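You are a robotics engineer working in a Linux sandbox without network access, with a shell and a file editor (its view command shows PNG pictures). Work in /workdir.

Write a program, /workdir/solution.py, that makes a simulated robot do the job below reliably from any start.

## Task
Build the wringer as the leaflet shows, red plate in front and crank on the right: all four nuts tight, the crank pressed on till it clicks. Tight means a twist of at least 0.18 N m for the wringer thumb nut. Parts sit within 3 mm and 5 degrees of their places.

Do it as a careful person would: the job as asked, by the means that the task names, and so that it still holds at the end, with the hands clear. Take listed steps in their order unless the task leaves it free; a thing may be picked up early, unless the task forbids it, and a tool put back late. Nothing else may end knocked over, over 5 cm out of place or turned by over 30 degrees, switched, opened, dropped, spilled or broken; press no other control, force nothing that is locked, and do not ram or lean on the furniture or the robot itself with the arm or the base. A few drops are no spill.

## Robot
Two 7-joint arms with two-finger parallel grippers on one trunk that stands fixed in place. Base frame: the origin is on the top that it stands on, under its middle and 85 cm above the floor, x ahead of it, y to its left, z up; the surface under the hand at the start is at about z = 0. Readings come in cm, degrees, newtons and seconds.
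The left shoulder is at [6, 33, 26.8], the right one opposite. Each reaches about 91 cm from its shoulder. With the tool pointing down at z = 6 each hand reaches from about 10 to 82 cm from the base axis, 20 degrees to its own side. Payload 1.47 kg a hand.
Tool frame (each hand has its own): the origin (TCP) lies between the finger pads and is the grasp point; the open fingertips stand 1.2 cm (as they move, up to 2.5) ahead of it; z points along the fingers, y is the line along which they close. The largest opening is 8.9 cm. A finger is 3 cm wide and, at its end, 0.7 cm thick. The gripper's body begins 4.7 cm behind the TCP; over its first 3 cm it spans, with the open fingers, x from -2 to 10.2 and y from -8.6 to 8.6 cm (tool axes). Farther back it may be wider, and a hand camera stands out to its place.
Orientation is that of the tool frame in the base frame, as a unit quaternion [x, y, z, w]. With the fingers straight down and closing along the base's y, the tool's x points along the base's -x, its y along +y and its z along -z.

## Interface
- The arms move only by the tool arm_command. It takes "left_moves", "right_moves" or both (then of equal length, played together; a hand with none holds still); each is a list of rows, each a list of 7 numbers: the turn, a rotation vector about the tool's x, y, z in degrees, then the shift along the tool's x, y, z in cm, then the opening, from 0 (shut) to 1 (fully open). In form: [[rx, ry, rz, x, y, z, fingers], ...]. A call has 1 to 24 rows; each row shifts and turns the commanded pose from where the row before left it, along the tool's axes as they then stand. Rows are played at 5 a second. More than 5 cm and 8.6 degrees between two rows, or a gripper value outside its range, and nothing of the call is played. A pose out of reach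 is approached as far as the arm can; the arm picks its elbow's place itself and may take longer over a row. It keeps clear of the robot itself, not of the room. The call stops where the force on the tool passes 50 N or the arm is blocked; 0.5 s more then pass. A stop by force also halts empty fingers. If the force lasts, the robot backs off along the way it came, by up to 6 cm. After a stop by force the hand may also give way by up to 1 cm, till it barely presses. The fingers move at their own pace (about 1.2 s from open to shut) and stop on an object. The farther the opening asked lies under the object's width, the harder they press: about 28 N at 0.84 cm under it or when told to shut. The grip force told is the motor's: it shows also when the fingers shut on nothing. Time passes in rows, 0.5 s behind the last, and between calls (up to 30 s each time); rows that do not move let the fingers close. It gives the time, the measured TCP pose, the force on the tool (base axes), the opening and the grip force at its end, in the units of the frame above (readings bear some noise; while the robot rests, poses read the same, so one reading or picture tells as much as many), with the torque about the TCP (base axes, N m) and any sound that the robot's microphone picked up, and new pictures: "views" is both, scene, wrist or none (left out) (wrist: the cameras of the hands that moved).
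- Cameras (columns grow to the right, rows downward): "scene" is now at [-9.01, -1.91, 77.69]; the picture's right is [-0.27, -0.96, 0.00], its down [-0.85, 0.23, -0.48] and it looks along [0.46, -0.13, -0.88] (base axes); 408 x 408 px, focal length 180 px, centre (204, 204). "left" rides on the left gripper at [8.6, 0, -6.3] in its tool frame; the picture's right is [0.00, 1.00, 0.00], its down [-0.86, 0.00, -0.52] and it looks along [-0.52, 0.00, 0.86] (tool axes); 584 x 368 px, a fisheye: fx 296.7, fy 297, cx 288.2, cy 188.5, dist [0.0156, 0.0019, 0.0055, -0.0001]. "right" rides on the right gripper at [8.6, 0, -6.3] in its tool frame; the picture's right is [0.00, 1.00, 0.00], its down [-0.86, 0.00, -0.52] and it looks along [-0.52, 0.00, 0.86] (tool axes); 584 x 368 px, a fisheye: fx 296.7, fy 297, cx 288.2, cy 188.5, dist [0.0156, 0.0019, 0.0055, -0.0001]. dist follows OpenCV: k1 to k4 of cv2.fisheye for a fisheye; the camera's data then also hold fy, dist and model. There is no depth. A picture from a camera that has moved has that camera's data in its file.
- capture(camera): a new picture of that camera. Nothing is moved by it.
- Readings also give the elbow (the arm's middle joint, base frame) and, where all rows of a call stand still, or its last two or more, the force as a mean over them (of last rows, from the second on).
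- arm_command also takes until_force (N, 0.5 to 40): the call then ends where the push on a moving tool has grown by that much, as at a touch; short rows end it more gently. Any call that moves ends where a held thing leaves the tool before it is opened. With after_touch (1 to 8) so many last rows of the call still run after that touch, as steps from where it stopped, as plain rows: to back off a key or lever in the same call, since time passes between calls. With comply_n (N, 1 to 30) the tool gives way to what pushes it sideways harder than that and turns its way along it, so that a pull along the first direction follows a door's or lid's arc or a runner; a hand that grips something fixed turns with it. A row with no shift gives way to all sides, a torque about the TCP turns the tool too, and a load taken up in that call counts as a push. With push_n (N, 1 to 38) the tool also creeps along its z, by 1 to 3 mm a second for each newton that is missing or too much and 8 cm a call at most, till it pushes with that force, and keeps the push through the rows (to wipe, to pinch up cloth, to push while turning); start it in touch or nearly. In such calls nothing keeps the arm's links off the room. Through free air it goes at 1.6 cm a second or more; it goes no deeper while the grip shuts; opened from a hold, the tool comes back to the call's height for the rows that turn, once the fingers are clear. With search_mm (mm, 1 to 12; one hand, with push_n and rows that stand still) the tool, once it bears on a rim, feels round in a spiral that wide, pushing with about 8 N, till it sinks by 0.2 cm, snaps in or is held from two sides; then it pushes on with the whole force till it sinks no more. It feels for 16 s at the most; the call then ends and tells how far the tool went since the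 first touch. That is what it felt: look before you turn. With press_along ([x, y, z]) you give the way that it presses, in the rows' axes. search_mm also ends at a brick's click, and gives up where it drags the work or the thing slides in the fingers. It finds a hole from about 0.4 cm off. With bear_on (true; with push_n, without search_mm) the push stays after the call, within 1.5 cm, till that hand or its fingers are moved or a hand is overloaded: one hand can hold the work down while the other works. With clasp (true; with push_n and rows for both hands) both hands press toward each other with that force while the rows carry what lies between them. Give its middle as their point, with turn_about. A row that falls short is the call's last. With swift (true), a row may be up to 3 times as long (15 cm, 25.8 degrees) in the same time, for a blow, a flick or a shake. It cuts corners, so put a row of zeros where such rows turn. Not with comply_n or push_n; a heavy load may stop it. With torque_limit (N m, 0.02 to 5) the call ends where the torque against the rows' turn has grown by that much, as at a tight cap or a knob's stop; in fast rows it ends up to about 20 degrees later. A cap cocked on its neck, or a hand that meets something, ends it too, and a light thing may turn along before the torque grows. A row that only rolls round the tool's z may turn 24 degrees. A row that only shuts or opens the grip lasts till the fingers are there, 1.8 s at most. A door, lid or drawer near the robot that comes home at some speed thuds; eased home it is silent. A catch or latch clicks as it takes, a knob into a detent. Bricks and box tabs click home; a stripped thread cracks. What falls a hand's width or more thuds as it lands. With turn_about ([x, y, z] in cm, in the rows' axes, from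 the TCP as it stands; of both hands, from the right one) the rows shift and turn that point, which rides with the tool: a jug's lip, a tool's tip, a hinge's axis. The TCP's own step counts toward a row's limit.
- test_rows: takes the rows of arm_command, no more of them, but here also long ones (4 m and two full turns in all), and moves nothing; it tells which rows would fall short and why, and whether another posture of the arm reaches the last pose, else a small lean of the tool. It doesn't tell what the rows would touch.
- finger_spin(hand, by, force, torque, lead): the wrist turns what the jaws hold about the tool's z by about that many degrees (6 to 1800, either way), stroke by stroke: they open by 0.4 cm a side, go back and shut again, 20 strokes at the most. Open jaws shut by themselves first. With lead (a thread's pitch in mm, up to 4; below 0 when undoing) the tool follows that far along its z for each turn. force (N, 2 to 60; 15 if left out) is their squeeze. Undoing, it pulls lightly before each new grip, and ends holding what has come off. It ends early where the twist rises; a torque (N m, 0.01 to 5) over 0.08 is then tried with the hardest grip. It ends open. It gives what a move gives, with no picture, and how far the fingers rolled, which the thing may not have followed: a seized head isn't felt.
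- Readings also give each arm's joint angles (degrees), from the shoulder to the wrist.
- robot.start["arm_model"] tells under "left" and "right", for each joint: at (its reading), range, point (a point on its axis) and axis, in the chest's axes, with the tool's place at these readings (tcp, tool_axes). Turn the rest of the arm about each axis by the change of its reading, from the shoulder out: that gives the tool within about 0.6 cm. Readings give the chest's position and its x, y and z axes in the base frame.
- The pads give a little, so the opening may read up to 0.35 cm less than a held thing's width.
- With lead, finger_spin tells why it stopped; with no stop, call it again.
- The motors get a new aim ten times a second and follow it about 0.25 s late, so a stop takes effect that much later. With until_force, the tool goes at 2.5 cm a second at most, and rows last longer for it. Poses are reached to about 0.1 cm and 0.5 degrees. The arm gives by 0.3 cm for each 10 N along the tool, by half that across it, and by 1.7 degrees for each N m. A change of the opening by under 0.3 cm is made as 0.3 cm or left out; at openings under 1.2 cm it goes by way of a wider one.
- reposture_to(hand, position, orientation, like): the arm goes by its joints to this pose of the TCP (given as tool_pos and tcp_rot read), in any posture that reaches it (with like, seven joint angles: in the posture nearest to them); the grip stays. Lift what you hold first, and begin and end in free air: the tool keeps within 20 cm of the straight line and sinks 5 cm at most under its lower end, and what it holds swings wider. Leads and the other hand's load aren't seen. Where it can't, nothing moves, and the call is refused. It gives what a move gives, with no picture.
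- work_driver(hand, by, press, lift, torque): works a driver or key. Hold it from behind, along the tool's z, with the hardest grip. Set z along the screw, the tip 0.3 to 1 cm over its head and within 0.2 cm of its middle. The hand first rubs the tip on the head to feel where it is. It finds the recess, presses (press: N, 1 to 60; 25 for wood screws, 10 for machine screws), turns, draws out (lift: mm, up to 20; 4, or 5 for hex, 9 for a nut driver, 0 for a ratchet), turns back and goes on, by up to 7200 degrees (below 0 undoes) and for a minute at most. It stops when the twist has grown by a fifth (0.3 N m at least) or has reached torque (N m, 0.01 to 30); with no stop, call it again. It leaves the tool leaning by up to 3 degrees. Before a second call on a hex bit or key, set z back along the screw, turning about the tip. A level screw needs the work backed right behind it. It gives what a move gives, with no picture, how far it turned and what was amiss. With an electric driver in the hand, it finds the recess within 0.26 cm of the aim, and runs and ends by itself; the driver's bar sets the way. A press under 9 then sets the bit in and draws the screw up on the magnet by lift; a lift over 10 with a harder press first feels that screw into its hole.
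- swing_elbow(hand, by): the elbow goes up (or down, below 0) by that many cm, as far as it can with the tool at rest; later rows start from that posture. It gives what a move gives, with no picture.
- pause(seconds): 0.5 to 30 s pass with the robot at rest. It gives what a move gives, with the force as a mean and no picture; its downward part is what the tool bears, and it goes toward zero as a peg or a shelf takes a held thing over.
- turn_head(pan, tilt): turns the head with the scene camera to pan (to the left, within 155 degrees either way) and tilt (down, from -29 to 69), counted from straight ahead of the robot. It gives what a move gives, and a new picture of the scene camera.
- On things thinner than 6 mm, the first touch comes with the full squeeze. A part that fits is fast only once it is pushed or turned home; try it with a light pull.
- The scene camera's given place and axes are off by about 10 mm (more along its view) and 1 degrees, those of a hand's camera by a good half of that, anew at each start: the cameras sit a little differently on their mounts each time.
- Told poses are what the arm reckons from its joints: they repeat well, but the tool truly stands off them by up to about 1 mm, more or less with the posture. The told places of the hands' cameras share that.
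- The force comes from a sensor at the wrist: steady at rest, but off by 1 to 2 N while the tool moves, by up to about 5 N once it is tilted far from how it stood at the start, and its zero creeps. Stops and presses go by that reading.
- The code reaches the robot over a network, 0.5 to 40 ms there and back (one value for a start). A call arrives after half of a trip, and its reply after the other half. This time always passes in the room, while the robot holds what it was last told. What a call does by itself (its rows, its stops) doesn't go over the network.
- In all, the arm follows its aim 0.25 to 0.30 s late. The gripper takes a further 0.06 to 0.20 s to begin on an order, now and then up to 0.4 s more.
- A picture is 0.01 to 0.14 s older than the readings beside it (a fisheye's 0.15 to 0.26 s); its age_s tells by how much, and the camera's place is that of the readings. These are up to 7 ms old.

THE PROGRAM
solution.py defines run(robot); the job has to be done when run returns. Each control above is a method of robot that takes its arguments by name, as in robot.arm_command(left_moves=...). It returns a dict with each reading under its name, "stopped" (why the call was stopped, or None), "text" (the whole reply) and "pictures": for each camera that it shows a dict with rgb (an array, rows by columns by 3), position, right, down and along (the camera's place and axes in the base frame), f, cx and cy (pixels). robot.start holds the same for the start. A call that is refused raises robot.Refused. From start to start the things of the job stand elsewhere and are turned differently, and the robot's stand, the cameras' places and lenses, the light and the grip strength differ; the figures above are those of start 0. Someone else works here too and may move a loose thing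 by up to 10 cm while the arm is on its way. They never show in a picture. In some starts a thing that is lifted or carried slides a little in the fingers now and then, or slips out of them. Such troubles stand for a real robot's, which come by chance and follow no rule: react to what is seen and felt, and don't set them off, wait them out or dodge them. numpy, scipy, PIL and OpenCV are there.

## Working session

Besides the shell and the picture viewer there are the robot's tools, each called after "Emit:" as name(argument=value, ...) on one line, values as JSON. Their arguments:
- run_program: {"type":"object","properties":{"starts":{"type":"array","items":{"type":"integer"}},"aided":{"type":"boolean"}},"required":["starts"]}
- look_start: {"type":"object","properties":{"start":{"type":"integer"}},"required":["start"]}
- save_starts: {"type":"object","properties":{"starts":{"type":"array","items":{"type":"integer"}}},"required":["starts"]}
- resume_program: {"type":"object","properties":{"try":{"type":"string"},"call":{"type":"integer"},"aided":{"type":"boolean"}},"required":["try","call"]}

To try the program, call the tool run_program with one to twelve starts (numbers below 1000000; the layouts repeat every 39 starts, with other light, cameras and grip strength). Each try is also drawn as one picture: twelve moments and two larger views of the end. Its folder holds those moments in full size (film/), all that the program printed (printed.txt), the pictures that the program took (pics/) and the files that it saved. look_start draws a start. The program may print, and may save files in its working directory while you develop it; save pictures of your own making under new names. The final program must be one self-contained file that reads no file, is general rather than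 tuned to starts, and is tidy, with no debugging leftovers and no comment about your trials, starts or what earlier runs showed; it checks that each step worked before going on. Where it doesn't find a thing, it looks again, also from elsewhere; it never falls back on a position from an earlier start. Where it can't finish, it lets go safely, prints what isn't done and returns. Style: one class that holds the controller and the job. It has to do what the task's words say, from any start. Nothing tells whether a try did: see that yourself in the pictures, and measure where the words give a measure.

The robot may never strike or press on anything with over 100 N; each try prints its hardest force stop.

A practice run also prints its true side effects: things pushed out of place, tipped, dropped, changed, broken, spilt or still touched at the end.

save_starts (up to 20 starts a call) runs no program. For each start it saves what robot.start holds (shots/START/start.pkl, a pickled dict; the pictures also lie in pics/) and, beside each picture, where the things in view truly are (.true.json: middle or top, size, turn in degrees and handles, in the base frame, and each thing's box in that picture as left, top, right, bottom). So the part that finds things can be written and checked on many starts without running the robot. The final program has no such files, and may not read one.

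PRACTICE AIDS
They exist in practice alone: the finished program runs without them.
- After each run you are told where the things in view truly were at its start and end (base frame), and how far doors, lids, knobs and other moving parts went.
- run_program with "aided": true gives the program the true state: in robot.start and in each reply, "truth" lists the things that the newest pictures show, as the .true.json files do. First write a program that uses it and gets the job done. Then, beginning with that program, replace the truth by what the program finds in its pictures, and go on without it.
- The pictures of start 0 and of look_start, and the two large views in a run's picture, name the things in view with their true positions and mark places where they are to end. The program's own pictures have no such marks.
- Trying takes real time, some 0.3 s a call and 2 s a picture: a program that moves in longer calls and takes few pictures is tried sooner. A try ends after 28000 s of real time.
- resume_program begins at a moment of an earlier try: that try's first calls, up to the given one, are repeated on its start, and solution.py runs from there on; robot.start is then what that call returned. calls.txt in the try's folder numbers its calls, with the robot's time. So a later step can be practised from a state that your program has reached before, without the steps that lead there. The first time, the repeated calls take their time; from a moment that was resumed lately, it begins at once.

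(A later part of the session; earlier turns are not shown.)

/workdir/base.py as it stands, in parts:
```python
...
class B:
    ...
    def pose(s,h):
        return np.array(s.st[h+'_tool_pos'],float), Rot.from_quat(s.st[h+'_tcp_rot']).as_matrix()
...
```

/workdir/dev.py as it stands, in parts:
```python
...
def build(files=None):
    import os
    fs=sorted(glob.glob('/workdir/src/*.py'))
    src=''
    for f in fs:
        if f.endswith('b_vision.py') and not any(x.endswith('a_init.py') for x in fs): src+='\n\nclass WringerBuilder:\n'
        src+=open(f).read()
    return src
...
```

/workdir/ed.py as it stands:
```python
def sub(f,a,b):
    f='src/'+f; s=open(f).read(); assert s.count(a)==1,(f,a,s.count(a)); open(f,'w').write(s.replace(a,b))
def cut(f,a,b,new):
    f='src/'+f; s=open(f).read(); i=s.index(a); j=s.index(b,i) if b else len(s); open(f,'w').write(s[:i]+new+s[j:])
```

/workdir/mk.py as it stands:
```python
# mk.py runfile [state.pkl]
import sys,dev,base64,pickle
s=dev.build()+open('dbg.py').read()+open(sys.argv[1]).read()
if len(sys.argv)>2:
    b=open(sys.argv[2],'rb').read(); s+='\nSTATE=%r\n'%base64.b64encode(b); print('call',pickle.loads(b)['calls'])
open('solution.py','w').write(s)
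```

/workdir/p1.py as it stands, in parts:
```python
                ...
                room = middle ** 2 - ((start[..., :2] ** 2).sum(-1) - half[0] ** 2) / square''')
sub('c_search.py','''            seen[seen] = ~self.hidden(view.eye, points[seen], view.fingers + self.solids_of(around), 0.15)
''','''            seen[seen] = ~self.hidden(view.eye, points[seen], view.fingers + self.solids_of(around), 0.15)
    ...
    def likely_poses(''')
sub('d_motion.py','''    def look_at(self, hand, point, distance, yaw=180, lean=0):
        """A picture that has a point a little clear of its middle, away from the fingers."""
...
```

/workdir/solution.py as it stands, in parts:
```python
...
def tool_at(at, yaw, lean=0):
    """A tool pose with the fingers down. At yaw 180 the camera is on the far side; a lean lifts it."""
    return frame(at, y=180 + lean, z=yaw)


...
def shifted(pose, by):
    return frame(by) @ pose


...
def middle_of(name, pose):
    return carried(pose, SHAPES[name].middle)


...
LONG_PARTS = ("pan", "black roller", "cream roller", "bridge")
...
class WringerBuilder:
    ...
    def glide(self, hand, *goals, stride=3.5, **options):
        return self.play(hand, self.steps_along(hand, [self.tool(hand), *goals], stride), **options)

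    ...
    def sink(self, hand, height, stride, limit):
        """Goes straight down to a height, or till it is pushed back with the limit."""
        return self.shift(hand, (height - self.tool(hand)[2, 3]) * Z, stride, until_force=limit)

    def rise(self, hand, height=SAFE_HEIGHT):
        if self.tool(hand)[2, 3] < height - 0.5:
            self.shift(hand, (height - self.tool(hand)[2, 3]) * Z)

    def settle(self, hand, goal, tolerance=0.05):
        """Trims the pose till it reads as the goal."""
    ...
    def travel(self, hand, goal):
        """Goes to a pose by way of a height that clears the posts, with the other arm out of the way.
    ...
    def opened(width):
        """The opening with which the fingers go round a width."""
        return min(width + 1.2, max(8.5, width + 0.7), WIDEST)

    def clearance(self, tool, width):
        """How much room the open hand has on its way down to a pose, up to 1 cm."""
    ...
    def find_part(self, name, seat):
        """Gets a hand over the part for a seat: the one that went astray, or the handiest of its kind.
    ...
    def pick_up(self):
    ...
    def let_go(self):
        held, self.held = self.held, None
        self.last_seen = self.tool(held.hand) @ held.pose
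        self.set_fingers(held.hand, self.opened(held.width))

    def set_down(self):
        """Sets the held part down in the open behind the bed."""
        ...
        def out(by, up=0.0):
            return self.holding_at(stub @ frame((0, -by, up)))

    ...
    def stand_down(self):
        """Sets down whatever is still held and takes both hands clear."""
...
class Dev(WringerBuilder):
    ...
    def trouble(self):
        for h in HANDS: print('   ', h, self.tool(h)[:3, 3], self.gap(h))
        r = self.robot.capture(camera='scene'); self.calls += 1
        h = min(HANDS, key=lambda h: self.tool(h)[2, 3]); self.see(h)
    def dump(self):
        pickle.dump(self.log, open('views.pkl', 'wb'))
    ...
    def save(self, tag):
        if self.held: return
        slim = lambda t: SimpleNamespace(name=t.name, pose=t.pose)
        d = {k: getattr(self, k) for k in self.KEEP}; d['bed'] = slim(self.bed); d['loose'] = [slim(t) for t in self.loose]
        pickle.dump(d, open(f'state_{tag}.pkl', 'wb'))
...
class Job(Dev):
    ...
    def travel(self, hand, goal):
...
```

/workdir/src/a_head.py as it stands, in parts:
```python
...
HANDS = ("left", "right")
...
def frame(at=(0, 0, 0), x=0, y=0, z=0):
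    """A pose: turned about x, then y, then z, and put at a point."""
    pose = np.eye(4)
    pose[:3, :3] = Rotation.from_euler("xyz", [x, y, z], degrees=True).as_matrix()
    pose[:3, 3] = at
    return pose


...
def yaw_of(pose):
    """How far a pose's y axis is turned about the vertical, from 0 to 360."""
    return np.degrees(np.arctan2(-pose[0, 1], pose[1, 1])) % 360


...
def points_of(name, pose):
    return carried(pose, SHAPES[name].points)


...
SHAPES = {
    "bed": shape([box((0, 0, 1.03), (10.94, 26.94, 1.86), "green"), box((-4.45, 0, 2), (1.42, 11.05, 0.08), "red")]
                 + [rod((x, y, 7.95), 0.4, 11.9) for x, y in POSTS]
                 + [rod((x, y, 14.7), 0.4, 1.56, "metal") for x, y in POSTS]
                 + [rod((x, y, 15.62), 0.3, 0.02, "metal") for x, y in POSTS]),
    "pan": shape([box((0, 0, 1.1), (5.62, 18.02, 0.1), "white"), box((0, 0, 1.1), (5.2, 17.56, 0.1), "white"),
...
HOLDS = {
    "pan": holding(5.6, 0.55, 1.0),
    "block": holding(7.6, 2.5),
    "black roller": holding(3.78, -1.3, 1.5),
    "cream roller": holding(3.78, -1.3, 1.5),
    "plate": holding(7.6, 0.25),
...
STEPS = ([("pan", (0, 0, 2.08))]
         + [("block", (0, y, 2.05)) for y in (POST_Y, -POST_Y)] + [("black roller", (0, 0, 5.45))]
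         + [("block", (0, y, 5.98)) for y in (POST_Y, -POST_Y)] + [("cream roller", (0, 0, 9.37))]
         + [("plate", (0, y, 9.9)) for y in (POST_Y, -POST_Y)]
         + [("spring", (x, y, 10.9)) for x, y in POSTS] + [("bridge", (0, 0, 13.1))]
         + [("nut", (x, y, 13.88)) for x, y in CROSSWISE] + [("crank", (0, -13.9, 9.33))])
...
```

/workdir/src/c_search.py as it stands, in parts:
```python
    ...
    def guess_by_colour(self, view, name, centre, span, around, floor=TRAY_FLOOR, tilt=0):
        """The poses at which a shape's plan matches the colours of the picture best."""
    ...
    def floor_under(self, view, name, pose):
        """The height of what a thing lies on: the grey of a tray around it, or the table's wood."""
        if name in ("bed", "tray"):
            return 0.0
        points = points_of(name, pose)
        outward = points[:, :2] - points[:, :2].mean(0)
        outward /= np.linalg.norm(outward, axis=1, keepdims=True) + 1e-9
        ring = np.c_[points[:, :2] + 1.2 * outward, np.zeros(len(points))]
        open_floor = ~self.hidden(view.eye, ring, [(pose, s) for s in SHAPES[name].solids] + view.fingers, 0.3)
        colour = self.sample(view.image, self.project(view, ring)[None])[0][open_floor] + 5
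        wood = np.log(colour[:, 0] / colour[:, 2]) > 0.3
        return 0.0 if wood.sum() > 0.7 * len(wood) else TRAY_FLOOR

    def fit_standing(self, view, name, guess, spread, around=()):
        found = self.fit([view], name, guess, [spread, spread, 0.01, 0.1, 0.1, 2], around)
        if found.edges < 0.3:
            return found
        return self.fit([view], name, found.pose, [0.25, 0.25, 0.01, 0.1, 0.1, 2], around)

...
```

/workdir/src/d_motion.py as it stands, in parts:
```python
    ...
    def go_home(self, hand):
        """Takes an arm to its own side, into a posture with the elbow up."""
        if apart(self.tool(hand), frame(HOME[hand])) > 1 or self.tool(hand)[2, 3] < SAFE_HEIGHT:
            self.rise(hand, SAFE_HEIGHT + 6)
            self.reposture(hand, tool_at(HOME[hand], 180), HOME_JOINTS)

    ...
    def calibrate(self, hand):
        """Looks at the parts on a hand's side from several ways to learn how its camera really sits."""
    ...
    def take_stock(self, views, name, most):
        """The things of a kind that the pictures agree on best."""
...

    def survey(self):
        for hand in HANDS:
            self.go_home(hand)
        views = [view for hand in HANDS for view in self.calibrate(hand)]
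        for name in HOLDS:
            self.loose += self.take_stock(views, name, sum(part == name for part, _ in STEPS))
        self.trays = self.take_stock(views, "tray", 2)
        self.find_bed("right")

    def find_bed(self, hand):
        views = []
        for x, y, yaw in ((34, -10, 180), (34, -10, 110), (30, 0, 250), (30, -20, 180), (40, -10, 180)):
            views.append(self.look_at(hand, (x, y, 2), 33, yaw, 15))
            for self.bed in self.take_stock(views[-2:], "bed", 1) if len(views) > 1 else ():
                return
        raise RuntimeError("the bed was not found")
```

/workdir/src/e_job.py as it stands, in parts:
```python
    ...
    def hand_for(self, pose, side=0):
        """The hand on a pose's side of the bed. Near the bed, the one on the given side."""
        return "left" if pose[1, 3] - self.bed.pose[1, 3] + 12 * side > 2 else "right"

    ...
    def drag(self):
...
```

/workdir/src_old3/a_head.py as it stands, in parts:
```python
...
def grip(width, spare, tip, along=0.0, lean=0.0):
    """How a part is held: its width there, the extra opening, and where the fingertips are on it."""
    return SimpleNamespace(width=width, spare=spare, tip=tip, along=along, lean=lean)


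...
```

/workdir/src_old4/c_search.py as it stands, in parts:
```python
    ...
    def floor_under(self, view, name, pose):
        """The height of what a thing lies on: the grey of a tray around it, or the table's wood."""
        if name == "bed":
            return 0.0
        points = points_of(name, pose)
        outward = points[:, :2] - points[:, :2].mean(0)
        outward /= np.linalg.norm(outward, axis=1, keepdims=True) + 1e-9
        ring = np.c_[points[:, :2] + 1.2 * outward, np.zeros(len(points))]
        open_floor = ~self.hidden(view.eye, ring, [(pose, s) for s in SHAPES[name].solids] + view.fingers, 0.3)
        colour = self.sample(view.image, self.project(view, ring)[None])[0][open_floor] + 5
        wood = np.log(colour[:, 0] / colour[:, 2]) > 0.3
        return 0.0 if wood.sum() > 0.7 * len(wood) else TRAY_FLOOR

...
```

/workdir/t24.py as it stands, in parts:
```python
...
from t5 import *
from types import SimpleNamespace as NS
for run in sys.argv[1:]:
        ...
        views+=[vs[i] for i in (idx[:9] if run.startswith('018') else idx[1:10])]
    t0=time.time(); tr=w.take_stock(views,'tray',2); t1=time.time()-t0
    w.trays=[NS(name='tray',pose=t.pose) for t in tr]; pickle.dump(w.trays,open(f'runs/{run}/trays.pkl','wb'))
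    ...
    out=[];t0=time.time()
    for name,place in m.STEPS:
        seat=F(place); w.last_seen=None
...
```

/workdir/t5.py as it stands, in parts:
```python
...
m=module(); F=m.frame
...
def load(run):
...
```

```bash
cd /workdir; cat > t25.py <<'E'
from t5 import *
w,vs,L=load(sys.argv[1]); st=pickle.load(open(f'runs/{sys.argv[1]}/state_0.pkl','rb'))
for i in range(1,10):
    v=vs[i]; c=v.eye-v.axes[:,2]*v.eye[2]/v.axes[2,2]
    for around in ((),st['loose']):
        gs=w.guess_by_colour(v,'tray',c,26,around); out=[]
        for g in gs[:2]:
            g[2,3]=0; f=w.fit_standing(v,'tray',g,0.8,around); out.append(f'g{g[:2,3].round(1)} {m.yaw_of(g):.0f} -> {f.pose[:2,3].round(1)} e{f.edges:.2f} t{f.tint:.2f} s{f.seen:.2f}')
        print(i,len(gs),out)
E
python t25.py 021_start54
```

```text
1 8 ['g[35.6 15.1] 0 -> [36.4 17.4] e0.65 t0.94 s0.68', 'g[38.6 19.3] 90 -> [37.3 20.7] e0.29 t0.84 s0.91']
1 8 ['g[41.  46.6] 255 -> [40.1 46.3] e0.27 t0.83 s0.73', 'g[35.3 20.8] 0 -> [36.5 20.6] e0.28 t0.91 s0.52']
2 8 ['g[30.5 19.8] 275 -> [31.1 20.7] e0.23 t0.61 s0.87', 'g[32.9 17.1] 45 -> [33.2 16.6] e0.26 t0.57 s0.80']
2 8 ['g[11.3 41.1] 45 -> [11.6 41.7] e0.25 t0.57 s0.52', 'g[ 8.3 42.6] 215 -> [ 7.  43.3] e0.31 t0.67 s0.51']
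3 8 ['g[36.2 50.3] 190 -> [37.4 50.4] e0.13 t0.83 s0.64', 'g[31.1 21.8] 275 -> [33.1 22.1] e0.39 t0.81 s0.73']
3 8 ['g[36.2 50.3] 190 -> [37.4 50.4] e0.13 t0.83 s0.64', 'g[32.6 50. ] 100 -> [33.1 48.1] e0.27 t0.73 s0.68']
4 8 ['g[31.  23.5] 275 -> [33.1 23.9] e0.36 t0.84 s0.60', 'g[31.3 22.3] 275 -> [33.1 21.1] e0.41 t0.86 s0.54']
4 8 ['g[31.3 24.7] 95 -> [33.1 24. ] e0.33 t0.83 s0.50', 'g[34.6 20.2] 185 -> [36.4 20.3] e0.49 t0.91 s0.61']
5 8 ['g[34.5 15. ] 0 -> [32.1 17.4] e0.51 t0.61 s0.94', 'g[30.3 16.8] 280 -> [29.3 18.2] e0.24 t0.38 s0.97']
5 8 ['g[33.9 20.4] 0 -> [36.5 19.7] e0.39 t0.75 s0.45', 'g[34.2 20.4] 0 -> [36.5 19.6] e0.41 t0.75 s0.46']
6 8 ['g[32.4 16.8] 105 -> [31.6 18.4] e0.16 t0.57 s0.85', 'g[38.1 19.8] 90 -> [37.4 20.7] e0.38 t0.78 s0.55']
6 8 ['g[34.5 21.9] 355 -> [36.3 21. ] e0.47 t0.92 s0.36', 'g[33.9 24.3] 250 -> [34.6 25.1] e0.20 t0.72 s0.57']
7 8 ['g[30.6 18.2] 275 -> [31.6 18.9] e0.23 t0.48 s0.82', 'g[32.1 19.1] 90 -> [33.2 20.2] e0.38 t0.80 s0.81']
7 8 ['g[30.  23.6] 95 -> [30.6 24.1] e0.21 t0.44 s0.58', 'g[31.2 20. ] 0 -> [30.  17.6] e0.41 t0.78 s0.67']
8 8 ['g[31.6 18.2] 275 -> [33.1 20.5] e0.49 t0.89 s0.55', 'g[37.9 19.1] 90 -> [39.8 20.5] e0.45 t0.89 s0.63']
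8 8 ['g[31.6 20.9] 0 -> [30.7 20.6] e0.16 t0.55 s0.54', 'g[34.9 21.5] 185 -> [36.4 21.3] e0.43 t0.97 s0.50']
9 8 ['g[31.2 18.7] 90 -> [33.1 19.8] e0.40 t0.85 s0.73', 'g[31.8 16.6] 105 -> [33.1 16.8] e0.21 t0.58 s0.86']
9 8 ['g[31.2 20.8] 100 -> [33.1 21.8] e0.40 t0.78 s0.49', 'g[34.5 22. ] 0 -> [36.4 19.9] e0.36 t0.83 s0.73']
```

```bash
cd /workdir; cat > p3.py <<'E'
from ed import *
cut('d_motion.py','    def survey(self):','    def find_bed(','''    def find_tray(self, hand, views):
        """Looks for the rim of the tray around the parts on a hand's side."""
        points = [points_of(thing.name, thing.pose) for thing in self.loose
                  if self.hand_for(thing.pose) == hand and thing.pose[2, 3] > SHAPES[thing.name].rest + 0.2]
        if points:
            points = np.concatenate(points) * [1, 1, 0]
            starts = [frame((points.min(0) + points.max(0)) / 2 + (x, y, 0)) for x, y in product((-2, 0, 2), repeat=2)]
            fits = [self.fit_standing(view, "tray", start, 0.8, self.loose) for view in views[::4] for start in starts]
            best = max(fits, key=lambda found: found.evidence)
            self.trays += [best] * bool(best.edges > 0.6)

    def survey(self):
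        for hand in HANDS:
            self.go_home(hand)
        views = {hand: self.calibrate(hand) for hand in HANDS}
        for name in HOLDS:
            self.loose += self.take_stock(views["left"] + views["right"], name, sum(part == name for part, _ in STEPS))
        self.find_bed("right")
        for hand in HANDS:
            self.find_tray(hand, views[hand])

''')
sub('c_search.py','''if name in ("bed", "tray"):''','''if name == "bed":''')
s=open('t24.py').read()
s=s.replace("t0=time.time(); tr=w.take_stock(views,'tray',2); t1=time.time()-t0","w.bed=st['bed']; w.loose=list(st['loose']); t0=time.time(); w.find_tray('left',views[:9]); w.find_tray('right',views[9:]); tr=w.trays; t1=time.time()-t0")
s=s.replace("for name,place in m.STEPS:","for name,place in m.STEPS*('G' in os.environ):").replace("from types","import os\nfrom types")
open('t24.py','w').write(s)
E
python p3.py; export OMP_NUM_THREADS=1 OPENBLAS_NUM_THREADS=1; (timeout 550 python t24.py 021_start5{2,3,4,5,6,7,8,9} 018_start4{0,2,3} > o1.txt 2>&1 &  timeout 550 python t24.py 021_start6{0,1,2,3} 018_start4{4,5,6,7,8,9} 018_start50 > o2.txt 2>&1; wait); cat o1.txt o2.txt
```

```text
021_start52 13s ['36.5 22.5 360 e0.80', '36.5 -44.5 0 e0.75'] 0s []
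021_start53 13s ['36.5 22.6 0 e0.74', '35.0 -43.9 2 e0.82'] 0s []
021_start54 12s ['36.4 17.6 0 e0.83', '36.5 -49.5 360 e0.67'] 0s []
021_start55 12s ['36.7 17.6 0 e0.74', '36.6 -49.6 359 e0.73'] 0s []
021_start56 12s ['36.6 12.6 0 e0.79', '36.5 -54.5 0 e0.74'] 0s []
021_start57 13s ['36.5 17.5 360 e0.80', '36.5 -49.6 359 e0.67'] 0s []
021_start58 12s ['36.5 17.6 0 e0.82', '35.8 -48.6 1 e0.71'] 0s []
021_start59 12s ['36.4 17.3 1 e0.72', '36.5 -49.5 360 e0.80'] 0s []
018_start40 12s ['36.5 17.5 360 e0.69', '36.5 -49.5 0 e0.84'] 0s []
018_start42 12s ['36.5 17.4 0 e0.71', '36.5 -49.4 360 e0.84'] 0s []
018_start43 12s ['36.6 17.6 0 e0.81', '35.0 -48.7 1 e0.89'] 0s []
021_start60 13s ['36.5 17.7 1 e0.71', '36.5 -49.5 360 e0.77'] 0s []
021_start61 13s ['36.5 17.7 0 e0.77', '35.5 -49.0 2 e0.69'] 0s []
021_start62 13s ['36.5 22.5 0 e0.84', '36.5 -44.4 1 e0.70'] 0s []
021_start63 13s ['36.5 17.6 360 e0.88', '36.4 -48.8 0 e0.73'] 0s []
018_start44 12s ['36.6 17.6 0 e0.76', '36.5 -49.4 360 e0.83'] 0s []
018_start45 12s ['36.5 17.6 360 e0.84', '36.4 -49.5 0 e0.71'] 0s []
Traceback (most recent call last):
  File "/workdir/t24.py", line 6, in <module>
    w,vs,L=load(run); st=pickle.load(open(f'runs/{run}/state_0.pkl','rb'))
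                                     ~~~~^^^^^^^^^^^^^^^^^^^^^^^^^^^^^^^^
FileNotFoundError: [Errno 2] No such file or directory: 'runs/018_start46/state_0.pkl'
```

```bash
cd /workdir; python - <<'E'
import json,glob,pickle,numpy as np
from t5 import *
for run,s in (('021_start53',14),('021_start61',22),('021_start58',19),('021_start63',24)):
    T={}
    for f in glob.glob(f'shots/{s}/**/*.true.json',recursive=True):
        j=json.load(open(f)); j=j if isinstance(j,list) else j.get('things',j)
        for t in j: T[t['name'],tuple(t.get('centre',t.get('top',[0]))[:2])]=t
    st=pickle.load(open(f'runs/{run}/state_0.pkl','rb'))
    print(run,[(k[0][:9],k[1]) for k in T if k[1][1]<-30 and ('block' in k[0] or 'pan' in k[0] or 'nut' in k[0])])
    print('   seen',[(t.name,t.pose[:2,3].round(1).tolist()) for t in st['loose'] if t.pose[1,3]<-30 and t.name in('block','pan','nut')])
E
```

```text
021_start53 [('bearing b', (47.8, -51.6)), ('bearing b', (42.3, -51.8)), ('white dri', (41.4, -41.8))]
   seen [('pan', [41.4, -41.8]), ('block', [42.3, -51.8]), ('block', [47.8, -51.6]), ('nut', [23.7, -49.6]), ('nut', [24.0, -55.3])]
021_start61 [('bearing b', (48.4, -56.7)), ('bearing b', (42.9, -56.9)), ('white dri', (42.0, -46.9))]
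   seen [('pan', [42.0, -47.0]), ('block', [42.8, -56.9]), ('block', [48.3, -56.8]), ('nut', [24.3, -60.3]), ('nut', [24.2, -54.5])]
021_start58 [('bearing b', (48.3, -56.5)), ('bearing b', (42.8, -56.6)), ('white dri', (42.2, -46.6))]
   seen [('pan', [42.3, -46.7]), ('block', [42.8, -56.6]), ('block', [48.3, -56.6]), ('nut', [24.3, -59.6]), ('nut', [24.3, -53.9])]
021_start63 [('bearing b', (48.8, -56.9)), ('bearing b', (43.3, -56.9)), ('white dri', (42.9, -46.9))]
   seen [('pan', [42.9, -47.0]), ('block', [43.3, -56.9]), ('block', [48.8, -56.9]), ('nut', [24.9, -59.7]), ('nut', [24.9, -54.0])]
```

```bash
cd /workdir; cat x5.py
```

```text
import sys, traceback
class Job(Dev):
    drop = False
    def truth(self, name):
        r = self.robot.capture(camera='scene'); self.calls += 1; key = {'nut': 'nut', 'crank': 'crank'}.get(name, name)
        pickle.dump((self.calls, r.get('truth'), r['pictures']['scene']['rgb']), open(f'truth_{self.calls}.pkl', 'wb'))
    def let_fall(self, seat):
        hand, name = self.held.hand, self.held.name
        goal = self.holding_at(self.bed.pose @ frame((8 * (name in LONG_PARTS), 0, 0)) @ shifted(seat, (POST_TOP + 3 - seat[2, 3]) * Z))
        other = OTHER[hand]; self.go_home(other)
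        here = self.tool(hand); height = max(SAFE_HEIGHT, min(here[2, 3], goal[2, 3]))
        steps = self.steps_along(hand, [here] + [shifted(p, max(0, height - p[2, 3]) * Z) for p in (here, goal)], 3.5)
        k = self.rng.integers(2, len(steps) + 1); wide = min(1.0, (self.held.width + 1.5) / WIDEST); held, self.held = self.held, None
        rows = [[*map(float, s), self.opening[hand] if i < k - 1 else wide] for i, s in enumerate((steps + [np.zeros(6)] * 3)[:k + 2])]
        for first in range(0, len(rows), 24): self.note(self.robot.arm_command(**{f'{hand}_moves': rows[first:first + 24]}))
        self.set_fingers(hand, 0); self.last_seen = self.tool(hand) @ held.pose
        print('dropped', name, k, len(steps), self.last_seen[:3, 3], 'call', self.calls)
    def trial(self, name, side):
        seats = [p for n, p in STEPS if n == name and p[1] * side >= 0 or n == name == 'crank']; seat = frame(seats[self.rng.integers(len(seats))])
        self.grip, self.failed_grips, self.last_seen = None, [], None; t0 = time.time()
        print(f'== {name} {side} call {self.calls} real {time.time() - self.t0:.0f}')
        home = None; result = 'gave up'
        for r in range(9):
            try:
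                if self.held: self.set_down()
                self.find_part(name, seat); self.pick_up()
                if self.grip.builds and home is None:
                    home = self.grip; self.let_fall(seat); self.tag = f'{name}{side}'; self.state = self.calls; self.save2(f'{name[:5]}{side}', seat)
                elif self.grip.builds:
                    result = 'ok'; break
            except self.troubles as e:
                print('Trying again:', e); self.trouble(); self.failed_grips += [self.grip.tool] if self.grip else []
                if 'not found' in str(e): result = 'not found'; break
        print('RESULT', name, side, result, r, f'{time.time() - t0:.0f}s'); self.results.append(f'{name[:3]}{r}' + ('' if result == 'ok' else '!'))
        try:
            if self.held and self.held.hand == home.hand and result == 'ok':
                goal = home.tool if name not in ('cream roller',) else self.holding_at(home.pose)
                self.travel(home.hand, shifted(goal, 5 * Z)); self.settle(home.hand, shifted(goal, Z), 0.1); self.sink(home.hand, goal[2, 3] - 0.5, 0.12, 3); self.let_go(); self.rise(home.hand)
            elif self.held: self.set_down()
            if result == 'ok': self.loose.append(SimpleNamespace(name=name, pose=self.last_seen))
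        except self.troubles as e:
            print('harness trouble', e); self.held = None
        return result == 'ok'
    def save2(self, tag, seat):
        self.seat = seat; self.KEEP = Dev.KEEP + ('last_seen', 'seat'); self.save(tag)
def run(robot):
    out = sys.stdout; sys.stdout = open('log.txt', 'w', buffering=1)
    w = Job(robot); w.t0 = time.time(); w.results = []
    w.rng = rng = np.random.default_rng(int(abs(robot.start['pictures']['scene']['position'][0]) * 1000) + SEED)
    try:
        w.survey(); print(len(w.loose), 'parts', w.bed.pose[:3, 3], time.time() - w.t0); w.save(0)
        for name, side in PLAN(rng):
            w.trial(name, side); w.dump()
        w.stand_down()
    except Exception:
        print(traceback.format_exc())
    finally:
        w.dump(); sys.stdout.close(); sys.stdout = out
        print('real', round(time.time() - w.t0), w.results, [l.strip()[:60] for l in open('log.txt') if l.startswith(('harness', 'Trace'))][:6])
SEED = 0
def PLAN(rng):
    s = lambda: int(rng.choice([-1, 1]))
    return [('block', s()), ('spring', s()), ('nut', s())]
```

```bash
cd /workdir; cat > x7.py <<'E'
import sys, traceback
class Job(Dev):
    def let_fall(self, side):
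        hand, name, rng = self.held.hand, self.held.name, self.rng
        where = rng.choice(['end', 'end', 'back', 'front']) if name not in LONG_PARTS else rng.choice(['back', 'front'])
        part = self.tool(hand) @ self.held.pose
        if where == 'end': at, yaw = (rng.uniform(-4, 4), side * 15.5), 180 + 90 * side
        else: at, yaw = ((7.3 + 1.7 * (name == 'pan')) * (1 if where == 'back' else -1), rng.uniform(-1, 1) * (2 if name in LONG_PARTS else 11)), 180 + 90 * side * (name in LONG_PARTS or where == 'front')
        tool = tool_at((0, 0, 0), yaw); tool = shifted(tool, -middle_of(name, tool @ self.held.pose))
        goal = max((self.bed.pose @ shifted(tool, (*at, z)) for z in (4, 7, 10, 13, 17)), key=lambda p: min(self.clearance(p, opened(self.held.width)), 0.3) - p[2, 3] / 1000)
        self.travel(hand, shifted(goal, (26 - goal[2, 3]) * Z)); self.glide(hand, goal, stride=0.5, until_force=6)
        self.let_go(); self.rise(hand)
        print('dropped', name, where, self.last_seen[:3, 3], 'call', self.calls)
    def trial(self, name, side):
        side = -1 if name in ('crank', 'pan') else side
        seats = [p for n, p in STEPS if n == name and p[1] * side >= 0]; seat = frame(seats[self.rng.integers(len(seats))])
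        self.grip, self.spent_grips, self.last_seen = None, [], None; t0 = time.time()
        print(f'== {name} {side} call {self.calls} real {time.time() - self.t0:.0f}')
        home = None; result = 'gave up'; drags = 0
        for r in range(10):
            try:
                if self.held: self.set_down()
                self.find_part(name, seat)
                if self.grip.drag is not None: drags += 1; self.drag(); continue
                self.pick_up()
                if self.grip.builds and home is None:
                    home = self.grip; self.let_fall(side); self.save(f'{name[:5]}{side}')
                elif self.grip.builds:
                    result = 'ok'; break
            except self.troubles as e:
                print('Trying again:', e); self.trouble(); self.spent_grips += [self.grip] if self.grip else []
                if 'not found' in str(e): result = 'not found'; break
        print('RESULT', name, side, result, r, f'{time.time() - t0:.0f}s'); self.results.append(f'{name[:3]}{r}d{drags}' + ('' if result == 'ok' else '!'))
        try:
            if self.held and self.held.hand == home.hand and result == 'ok':
                goal = home.tool
                self.travel(home.hand, shifted(goal, 5 * Z)); self.settle(home.hand, shifted(goal, Z), 0.1); self.sink(home.hand, goal[2, 3] - 0.5, 0.12, 3); self.let_go(); self.rise(home.hand)
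            elif self.held: self.set_down()
            if result == 'ok': self.loose.append(SimpleNamespace(name=name, pose=self.last_seen))
        except self.troubles as e:
            print('harness trouble', e); self.held = None
def run(robot):
    out = sys.stdout; sys.stdout = open('log.txt', 'w', buffering=1)
    w = Job(robot); w.t0 = time.time(); w.results = []
    w.rng = rng = np.random.default_rng(int(abs(robot.start['pictures']['scene']['position'][0]) * 1000) + SEED)
    try:
        w.survey(); print(len(w.loose), 'parts', len(w.trays), 'trays', w.bed.pose[:3, 3], time.time() - w.t0); w.save(0)
        for name in rng.permutation(['nut', 'plate', 'spring', 'crank', 'block', 'pan'])[:3]:
            w.trial(str(name), int(rng.choice([-1, 1, 1]))); w.dump()
        w.stand_down()
    except Exception:
        print(traceback.format_exc())
    finally:
        w.dump(); sys.stdout.close(); sys.stdout = out
        print('real', round(time.time() - w.t0), w.results, [l.strip()[:60] for l in open('log.txt') if l.startswith(('harness', 'Trace'))][:6])
SEED = 0
E
python mk.py x7.py; python -c "import ast;ast.parse(open('solution.py').read())"
```

```text
(no output)
```

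Emit:
run_program(starts=[52,54,56,57,60,62])

```text
start 52: the program ran to its end; ended at 719 s after 257 calls; force stops 0; side effects: none; picture: runs/022_start52/film.png
truly, at the start (base frame, cm): wringer bed middle [31.8, -8.9, 7.8], turned -89.0 degrees; bearing block middle [49.0, 30.7, 2.4], turned 0.0 degrees; blue spring middle [26.0, 41.4, 1.1], turned 29.0 degrees; bearing block middle [43.5, 30.7, 2.4], turned 0.0 degrees; blue spring middle [31.5, 33.2, 1.5], turned -90.0 degrees; pressure plate middle [37.7, 30.7, 0.9], turned 0.0 degrees; black roller middle [36.5, 12.5, 2.5], turned -90.0 degrees; bearing block middle [49.0, -52.7, 2.4], turned 0.0 degrees; blue spring middle [31.5, -50.0, 1.5], turned -90.0 degrees; bearing block middle [43.5, -52.7, 2.4], turned 0.0 degrees; blue spring middle [31.5, -55.2, 1.5], turned -90.0 degrees; pressure plate middle [37.7, -52.7, 0.9], turned 0.0 degrees; cream roller middle [37.2, -34.5, 2.5], turned -90.0 degrees; white drip pan middle [43.0, -42.7, 1.0], turned 0.0 degrees; wringer bridge middle [36.5, 20.7, 1.6], turned 0.0 degrees; wringer thumb nut middle [25.0, 27.7, 1.1], turned -90.0 degrees
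truly, at the end (base frame, cm): wringer bed middle [31.8, -8.9, 7.8], turned -89.0 degrees; bearing block middle [49.0, 30.7, 2.4], turned 0.0 degrees; bearing block middle [43.5, 30.7, 2.4], turned 0.0 degrees; pressure plate middle [37.7, 30.7, 0.9], turned 0.0 degrees; black roller middle [36.5, 12.5, 2.5], turned -90.0 degrees; bearing block middle [49.0, -52.7, 2.4], turned 0.0 degrees; blue spring middle [31.5, -50.0, 1.5], turned -90.0 degrees; bearing block middle [43.5, -52.7, 2.4], turned 0.0 degrees; blue spring middle [31.5, -55.2, 1.5], turned -90.0 degrees; pressure plate middle [37.7, -52.7, 0.9], turned 0.0 degrees; cream roller middle [37.2, -34.5, 2.5], turned -90.0 degrees; white drip pan middle [43.1, -42.8, 1.0], turned -180.0 degrees; wringer bridge middle [36.5, 20.7, 1.6], turned 0.0 degrees; wringer thumb nut middle [24.9, 27.7, 1.1], turned -83.0 degrees; wringer thumb nut middle [25.0, 33.4, 1.1], turned -90.0 degrees; wringer thumb nut middle [25.0, -49.7, 1.1], turned -90.0 degrees
real 950 ['pan2d1', 'cra1d0', 'nut2d0'] []

start 54: the program ran to its end; ended at 1241 s after 479 calls; force stops 0; side effects: none; picture: runs/022_start54/film.png
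truly, at the start (base frame, cm): wringer bed middle [30.9, -12.7, 7.8], turned -92.0 degrees; bearing block middle [49.0, 25.7, 2.4], turned 0.0 degrees; blue spring middle [31.5, 23.0, 1.5], turned -90.0 degrees; bearing block middle [43.5, 25.7, 2.4], turned 0.0 degrees; blue spring middle [31.5, 28.2, 1.5], turned -90.0 degrees; pressure plate middle [37.7, 25.7, 0.9], turned 0.0 degrees; black roller middle [36.5, 7.5, 2.5], turned -90.0 degrees; bearing block middle [49.0, -57.7, 2.4], turned 0.0 degrees; blue spring middle [31.5, -55.0, 1.5], turned -90.0 degrees; bearing block middle [43.5, -57.7, 2.4], turned 0.0 degrees; blue spring middle [31.5, -60.2, 1.5], turned -90.0 degrees; pressure plate middle [37.7, -57.7, 0.9], turned 0.0 degrees; cream roller middle [37.2, -39.5, 2.5], turned -90.0 degrees; white drip pan middle [43.0, -47.7, 1.0], turned 0.0 degrees; wringer bridge middle [36.5, 15.7, 1.6], turned 0.0 degrees; wringer thumb nut middle [23.3, 23.1, 1.1], turned 78.0 degrees
truly, at the end (base frame, cm): wringer bed middle [30.9, -12.7, 7.8], turned -92.0 degrees; bearing block middle [49.0, 25.7, 2.4], turned 0.0 degrees; blue spring middle [31.5, 23.0, 1.5], turned -90.0 degrees; bearing block middle [43.5, 25.7, 2.4], turned 0.0 degrees; blue spring middle [31.5, 28.2, 1.5], turned -90.0 degrees; pressure plate middle [44.4, -17.6, 0.5], turned -92.0 degrees; black roller middle [36.5, 7.5, 2.5], turned -90.0 degrees; bearing block middle [49.0, -57.7, 2.4], turned 0.0 degrees; blue spring middle [31.5, -55.0, 1.5], turned -90.0 degrees; bearing block middle [43.5, -57.7, 2.4], turned 0.0 degrees; blue spring middle [31.5, -60.2, 1.5], turned -90.0 degrees; pressure plate middle [37.7, -57.7, 0.9], turned 0.0 degrees; cream roller middle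 [37.2, -39.5, 2.5], turned -90.0 degrees; white drip pan middle [43.0, -47.7, 1.0], turned 0.0 degrees; wringer bridge middle [36.5, 15.7, 1.6], turned 0.0 degrees; wringer thumb nut middle [40.4, 18.2, 1.7], turned -80.0 degrees
real 1565 ['nut2d0', 'pla9d1!', 'blo1d0'] ['harness trouble the nut slipped out of the fingers']

start 56: the program ran to its end; ended at 3502 s after 1295 calls; force stops 0; side effects: none; picture: runs/022_start56/film.png
truly, at the start (base frame, cm): wringer bed middle [30.5, -18.4, 7.8], turned -93.0 degrees; bearing block middle [49.0, 20.7, 2.4], turned 0.0 degrees; blue spring middle [31.5, 18.0, 1.5], turned -90.0 degrees; bearing block middle [43.5, 20.7, 2.4], turned 0.0 degrees; blue spring middle [31.5, 23.2, 1.5], turned -90.0 degrees; pressure plate middle [37.7, 20.7, 0.9], turned 0.0 degrees; black roller middle [36.5, 2.5, 2.5], turned -90.0 degrees; bearing block middle [49.0, -62.7, 2.4], turned 0.0 degrees; blue spring middle [31.5, -60.0, 1.5], turned -90.0 degrees; bearing block middle [43.5, -62.7, 2.4], turned 0.0 degrees; blue spring middle [31.5, -65.2, 1.5], turned -90.0 degrees; pressure plate middle [37.7, -62.7, 0.9], turned 0.0 degrees; cream roller middle [37.3, -44.5, 2.5], turned -90.0 degrees; white drip pan middle [43.0, -52.7, 1.0], turned 0.0 degrees; wringer bridge middle [36.5, 10.7, 1.6], turned 0.0 degrees; wringer thumb nut middle [25.0, 17.7, 1.1], turned -90.0 degrees
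truly, at the end (base frame, cm): wringer bed middle [30.5, -18.4, 7.8], turned -93.0 degrees; bearing block middle [49.0, 20.7, 2.4], turned 0.0 degrees; blue spring middle [31.5, 18.0, 1.5], turned -90.0 degrees; bearing block middle [47.7, -14.8, 2.0], turned -88.0 degrees; blue spring middle [31.5, 23.2, 1.5], turned -90.0 degrees; pressure plate middle [37.8, 20.7, 0.9], turned 180.0 degrees; black roller middle [36.5, 2.5, 2.5], turned -90.0 degrees; bearing block middle [49.0, -62.7, 2.4], turned 0.0 degrees; blue spring middle [31.5, -60.0, 1.5], turned -90.0 degrees; bearing block middle [43.5, -62.7, 2.4], turned 0.0 degrees; blue spring middle [31.5, -65.2, 1.5], turned -90.0 degrees; pressure plate middle [37.7, -62.7, 0.9], turned 0.0 degrees; cream roller middle [37.3, -44.5, 2.5], turned -90.0 degrees; white drip pan middle [43.0, -52.7, 1.0], turned 1.0 degrees; wringer bridge middle [36.5, 10.7, 1.6], turned 0.0 degrees; wringer thumb nut middle [25.0, 17.7, 1.1], turned -90.0 degrees
real 3808 ['pla3d0', 'blo3d0', 'pan5d3'] []

start 57: the program ran to its end; ended at 815 s after 307 calls; force stops 0; side effects: none; picture: runs/022_start57/film.png
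truly, at the start (base frame, cm): wringer bed middle [30.7, -13.8, 7.8], turned -100.0 degrees; bearing block middle [49.0, 25.7, 2.4], turned 0.0 degrees; blue spring middle [31.5, 23.0, 1.5], turned -90.0 degrees; bearing block middle [43.5, 25.7, 2.4], turned 0.0 degrees; blue spring middle [31.5, 28.2, 1.5], turned -90.0 degrees; pressure plate middle [37.7, 25.7, 0.9], turned 0.0 degrees; black roller middle [36.5, 7.5, 2.5], turned -90.0 degrees; bearing block middle [49.0, -57.7, 2.4], turned 0.0 degrees; blue spring middle [31.5, -55.0, 1.5], turned -90.0 degrees; bearing block middle [43.5, -57.7, 2.4], turned 0.0 degrees; blue spring middle [31.5, -60.2, 1.5], turned -90.0 degrees; pressure plate middle [37.7, -57.7, 0.9], turned 0.0 degrees; cream roller middle [37.2, -39.5, 2.5], turned -90.0 degrees; white drip pan middle [43.0, -47.7, 1.0], turned 0.0 degrees; wringer bridge middle [36.5, 15.7, 1.6], turned 0.0 degrees; wringer thumb nut middle [25.0, 22.7, 1.1], turned -90.0 degrees
truly, at the end (base frame, cm): wringer bed middle [30.7, -13.8, 7.8], turned -100.0 degrees; bearing block middle [49.0, 25.7, 2.4], turned 0.0 degrees; blue spring middle [31.5, 23.0, 1.5], turned -90.0 degrees; bearing block middle [43.5, 25.7, 2.4], turned 0.0 degrees; blue spring middle [31.5, 28.2, 1.5], turned -90.0 degrees; pressure plate middle [37.7, 25.7, 0.9], turned 0.0 degrees; black roller middle [36.5, 7.5, 2.5], turned -90.0 degrees; bearing block middle [49.0, -57.7, 2.4], turned 0.0 degrees; blue spring middle [31.5, -55.0, 1.5], turned -90.0 degrees; bearing block middle [43.5, -57.7, 2.4], turned 0.0 degrees; blue spring middle [31.5, -60.2, 1.5], turned -90.0 degrees; pressure plate middle [37.7, -57.7, 0.9], turned 0.0 degrees; cream roller middle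 [37.2, -39.5, 2.5], turned -90.0 degrees; white drip pan middle [43.1, -47.7, 1.0], turned 180.0 degrees; wringer bridge middle [36.5, 15.7, 1.6], turned 0.0 degrees; wringer thumb nut middle [25.0, 22.7, 1.1], turned -90.0 degrees
real 1071 ['nut3d0', 'cra1d0', 'pan2d1'] []

start 60: the program ran to its end; ended at 835 s after 314 calls; force stops 0; side effects: none; picture: runs/022_start60/film.png
truly, at the start (base frame, cm): wringer bed middle [32.3, -13.1, 7.8], turned -90.0 degrees; bearing block middle [49.0, 25.7, 2.4], turned 0.0 degrees; blue spring middle [31.5, 23.0, 1.5], turned -90.0 degrees; bearing block middle [43.5, 25.7, 2.4], turned 0.0 degrees; blue spring middle [31.5, 28.2, 1.5], turned -90.0 degrees; pressure plate middle [37.7, 25.7, 0.9], turned 0.0 degrees; black roller middle [36.5, 7.5, 2.5], turned -90.0 degrees; bearing block middle [49.0, -57.7, 2.4], turned 0.0 degrees; blue spring middle [31.5, -55.0, 1.5], turned -90.0 degrees; bearing block middle [43.5, -57.7, 2.4], turned 0.0 degrees; blue spring middle [31.5, -60.2, 1.5], turned -90.0 degrees; pressure plate middle [37.7, -57.7, 0.9], turned 0.0 degrees; cream roller middle [37.3, -39.5, 2.5], turned -90.0 degrees; white drip pan middle [43.0, -47.7, 1.0], turned 0.0 degrees; wringer bridge middle [36.5, 15.7, 1.6], turned 0.0 degrees; wringer thumb nut middle [25.0, 22.7, 1.1], turned -90.0 degrees
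truly, at the end (base frame, cm): wringer bed middle [32.3, -13.1, 7.8], turned -90.0 degrees; bearing block middle [49.0, 25.7, 2.4], turned 0.0 degrees; blue spring middle [31.5, 23.0, 1.5], turned -90.0 degrees; bearing block middle [43.6, 25.7, 2.4], turned 0.0 degrees; blue spring middle [31.5, 28.2, 1.5], turned -90.0 degrees; pressure plate middle [37.7, 25.7, 0.9], turned 0.0 degrees; black roller middle [36.5, 7.5, 2.5], turned -90.0 degrees; bearing block middle [49.0, -57.7, 2.4], turned 0.0 degrees; blue spring middle [31.5, -55.0, 1.5], turned -90.0 degrees; bearing block middle [43.5, -57.7, 2.4], turned 0.0 degrees; blue spring middle [31.5, -60.2, 1.5], turned -90.0 degrees; pressure plate middle [37.7, -57.7, 0.9], turned 0.0 degrees; cream roller middle [37.3, -39.5, 2.5], turned -90.0 degrees; white drip pan middle [42.9, -47.7, 1.0], turned 180.0 degrees; wringer bridge middle [36.5, 15.7, 1.6], turned 0.0 degrees; wringer thumb nut middle [25.0, 22.7, 1.1], turned -90.0 degrees
real 1078 ['blo3d0', 'pan3d1', 'cra1d0'] []

start 62: the program ran to its end; ended at 1056 s after 385 calls; force stops 0; side effects: none; picture: runs/022_start62/film.png
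truly, at the start (base frame, cm): wringer bed middle [32.0, -8.5, 7.8], turned -90.0 degrees; bearing block middle [49.0, 30.7, 2.4], turned 0.0 degrees; blue spring middle [31.5, 28.0, 1.5], turned -90.0 degrees; bearing block middle [43.5, 30.7, 2.4], turned 0.0 degrees; blue spring middle [31.5, 33.2, 1.5], turned -90.0 degrees; pressure plate middle [37.7, 30.7, 0.9], turned 0.0 degrees; black roller middle [36.5, 12.5, 2.5], turned -90.0 degrees; bearing block middle [49.0, -52.7, 2.4], turned 0.0 degrees; blue spring middle [31.5, -50.0, 1.5], turned -90.0 degrees; bearing block middle [43.5, -52.7, 2.4], turned 0.0 degrees; blue spring middle [31.5, -55.2, 1.5], turned -90.0 degrees; pressure plate middle [37.7, -52.7, 0.9], turned 0.0 degrees; cream roller middle [37.2, -34.5, 2.5], turned -90.0 degrees; white drip pan middle [43.0, -42.7, 1.0], turned 0.0 degrees; wringer bridge middle [36.5, 20.7, 1.6], turned 0.0 degrees; wringer thumb nut middle [25.0, 27.7, 1.1], turned -90.0 degrees
truly, at the end (base frame, cm): wringer bed middle [32.0, -8.5, 7.8], turned -90.0 degrees; bearing block middle [49.0, 30.7, 2.4], turned 0.0 degrees; bearing block middle [43.5, 30.7, 2.4], turned 0.0 degrees; pressure plate middle [37.7, 30.7, 0.9], turned 0.0 degrees; black roller middle [36.5, 12.5, 2.5], turned -90.0 degrees; bearing block middle [49.0, -52.7, 2.4], turned 0.0 degrees; blue spring middle [31.5, -50.0, 1.5], turned -90.0 degrees; bearing block middle [43.5, -52.7, 2.4], turned 0.0 degrees; blue spring middle [31.5, -55.2, 1.5], turned -90.0 degrees; pressure plate middle [37.7, -52.7, 0.9], turned 0.0 degrees; cream roller middle [37.2, -34.5, 2.5], turned -90.0 degrees; white drip pan middle [43.0, -42.7, 1.0], turned 0.0 degrees; wringer bridge middle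 [36.5, 20.7, 1.6], turned 0.0 degrees; wringer thumb nut middle [25.0, 27.7, 1.1], turned -143.0 degrees; wringer thumb nut middle [25.0, 33.4, 1.1], turned -90.0 degrees; wringer thumb nut middle [25.0, -49.7, 1.1], turned -90.0 degrees
real 1387 ['cra4d0', 'blo2d0', 'nut2d0'] []
```

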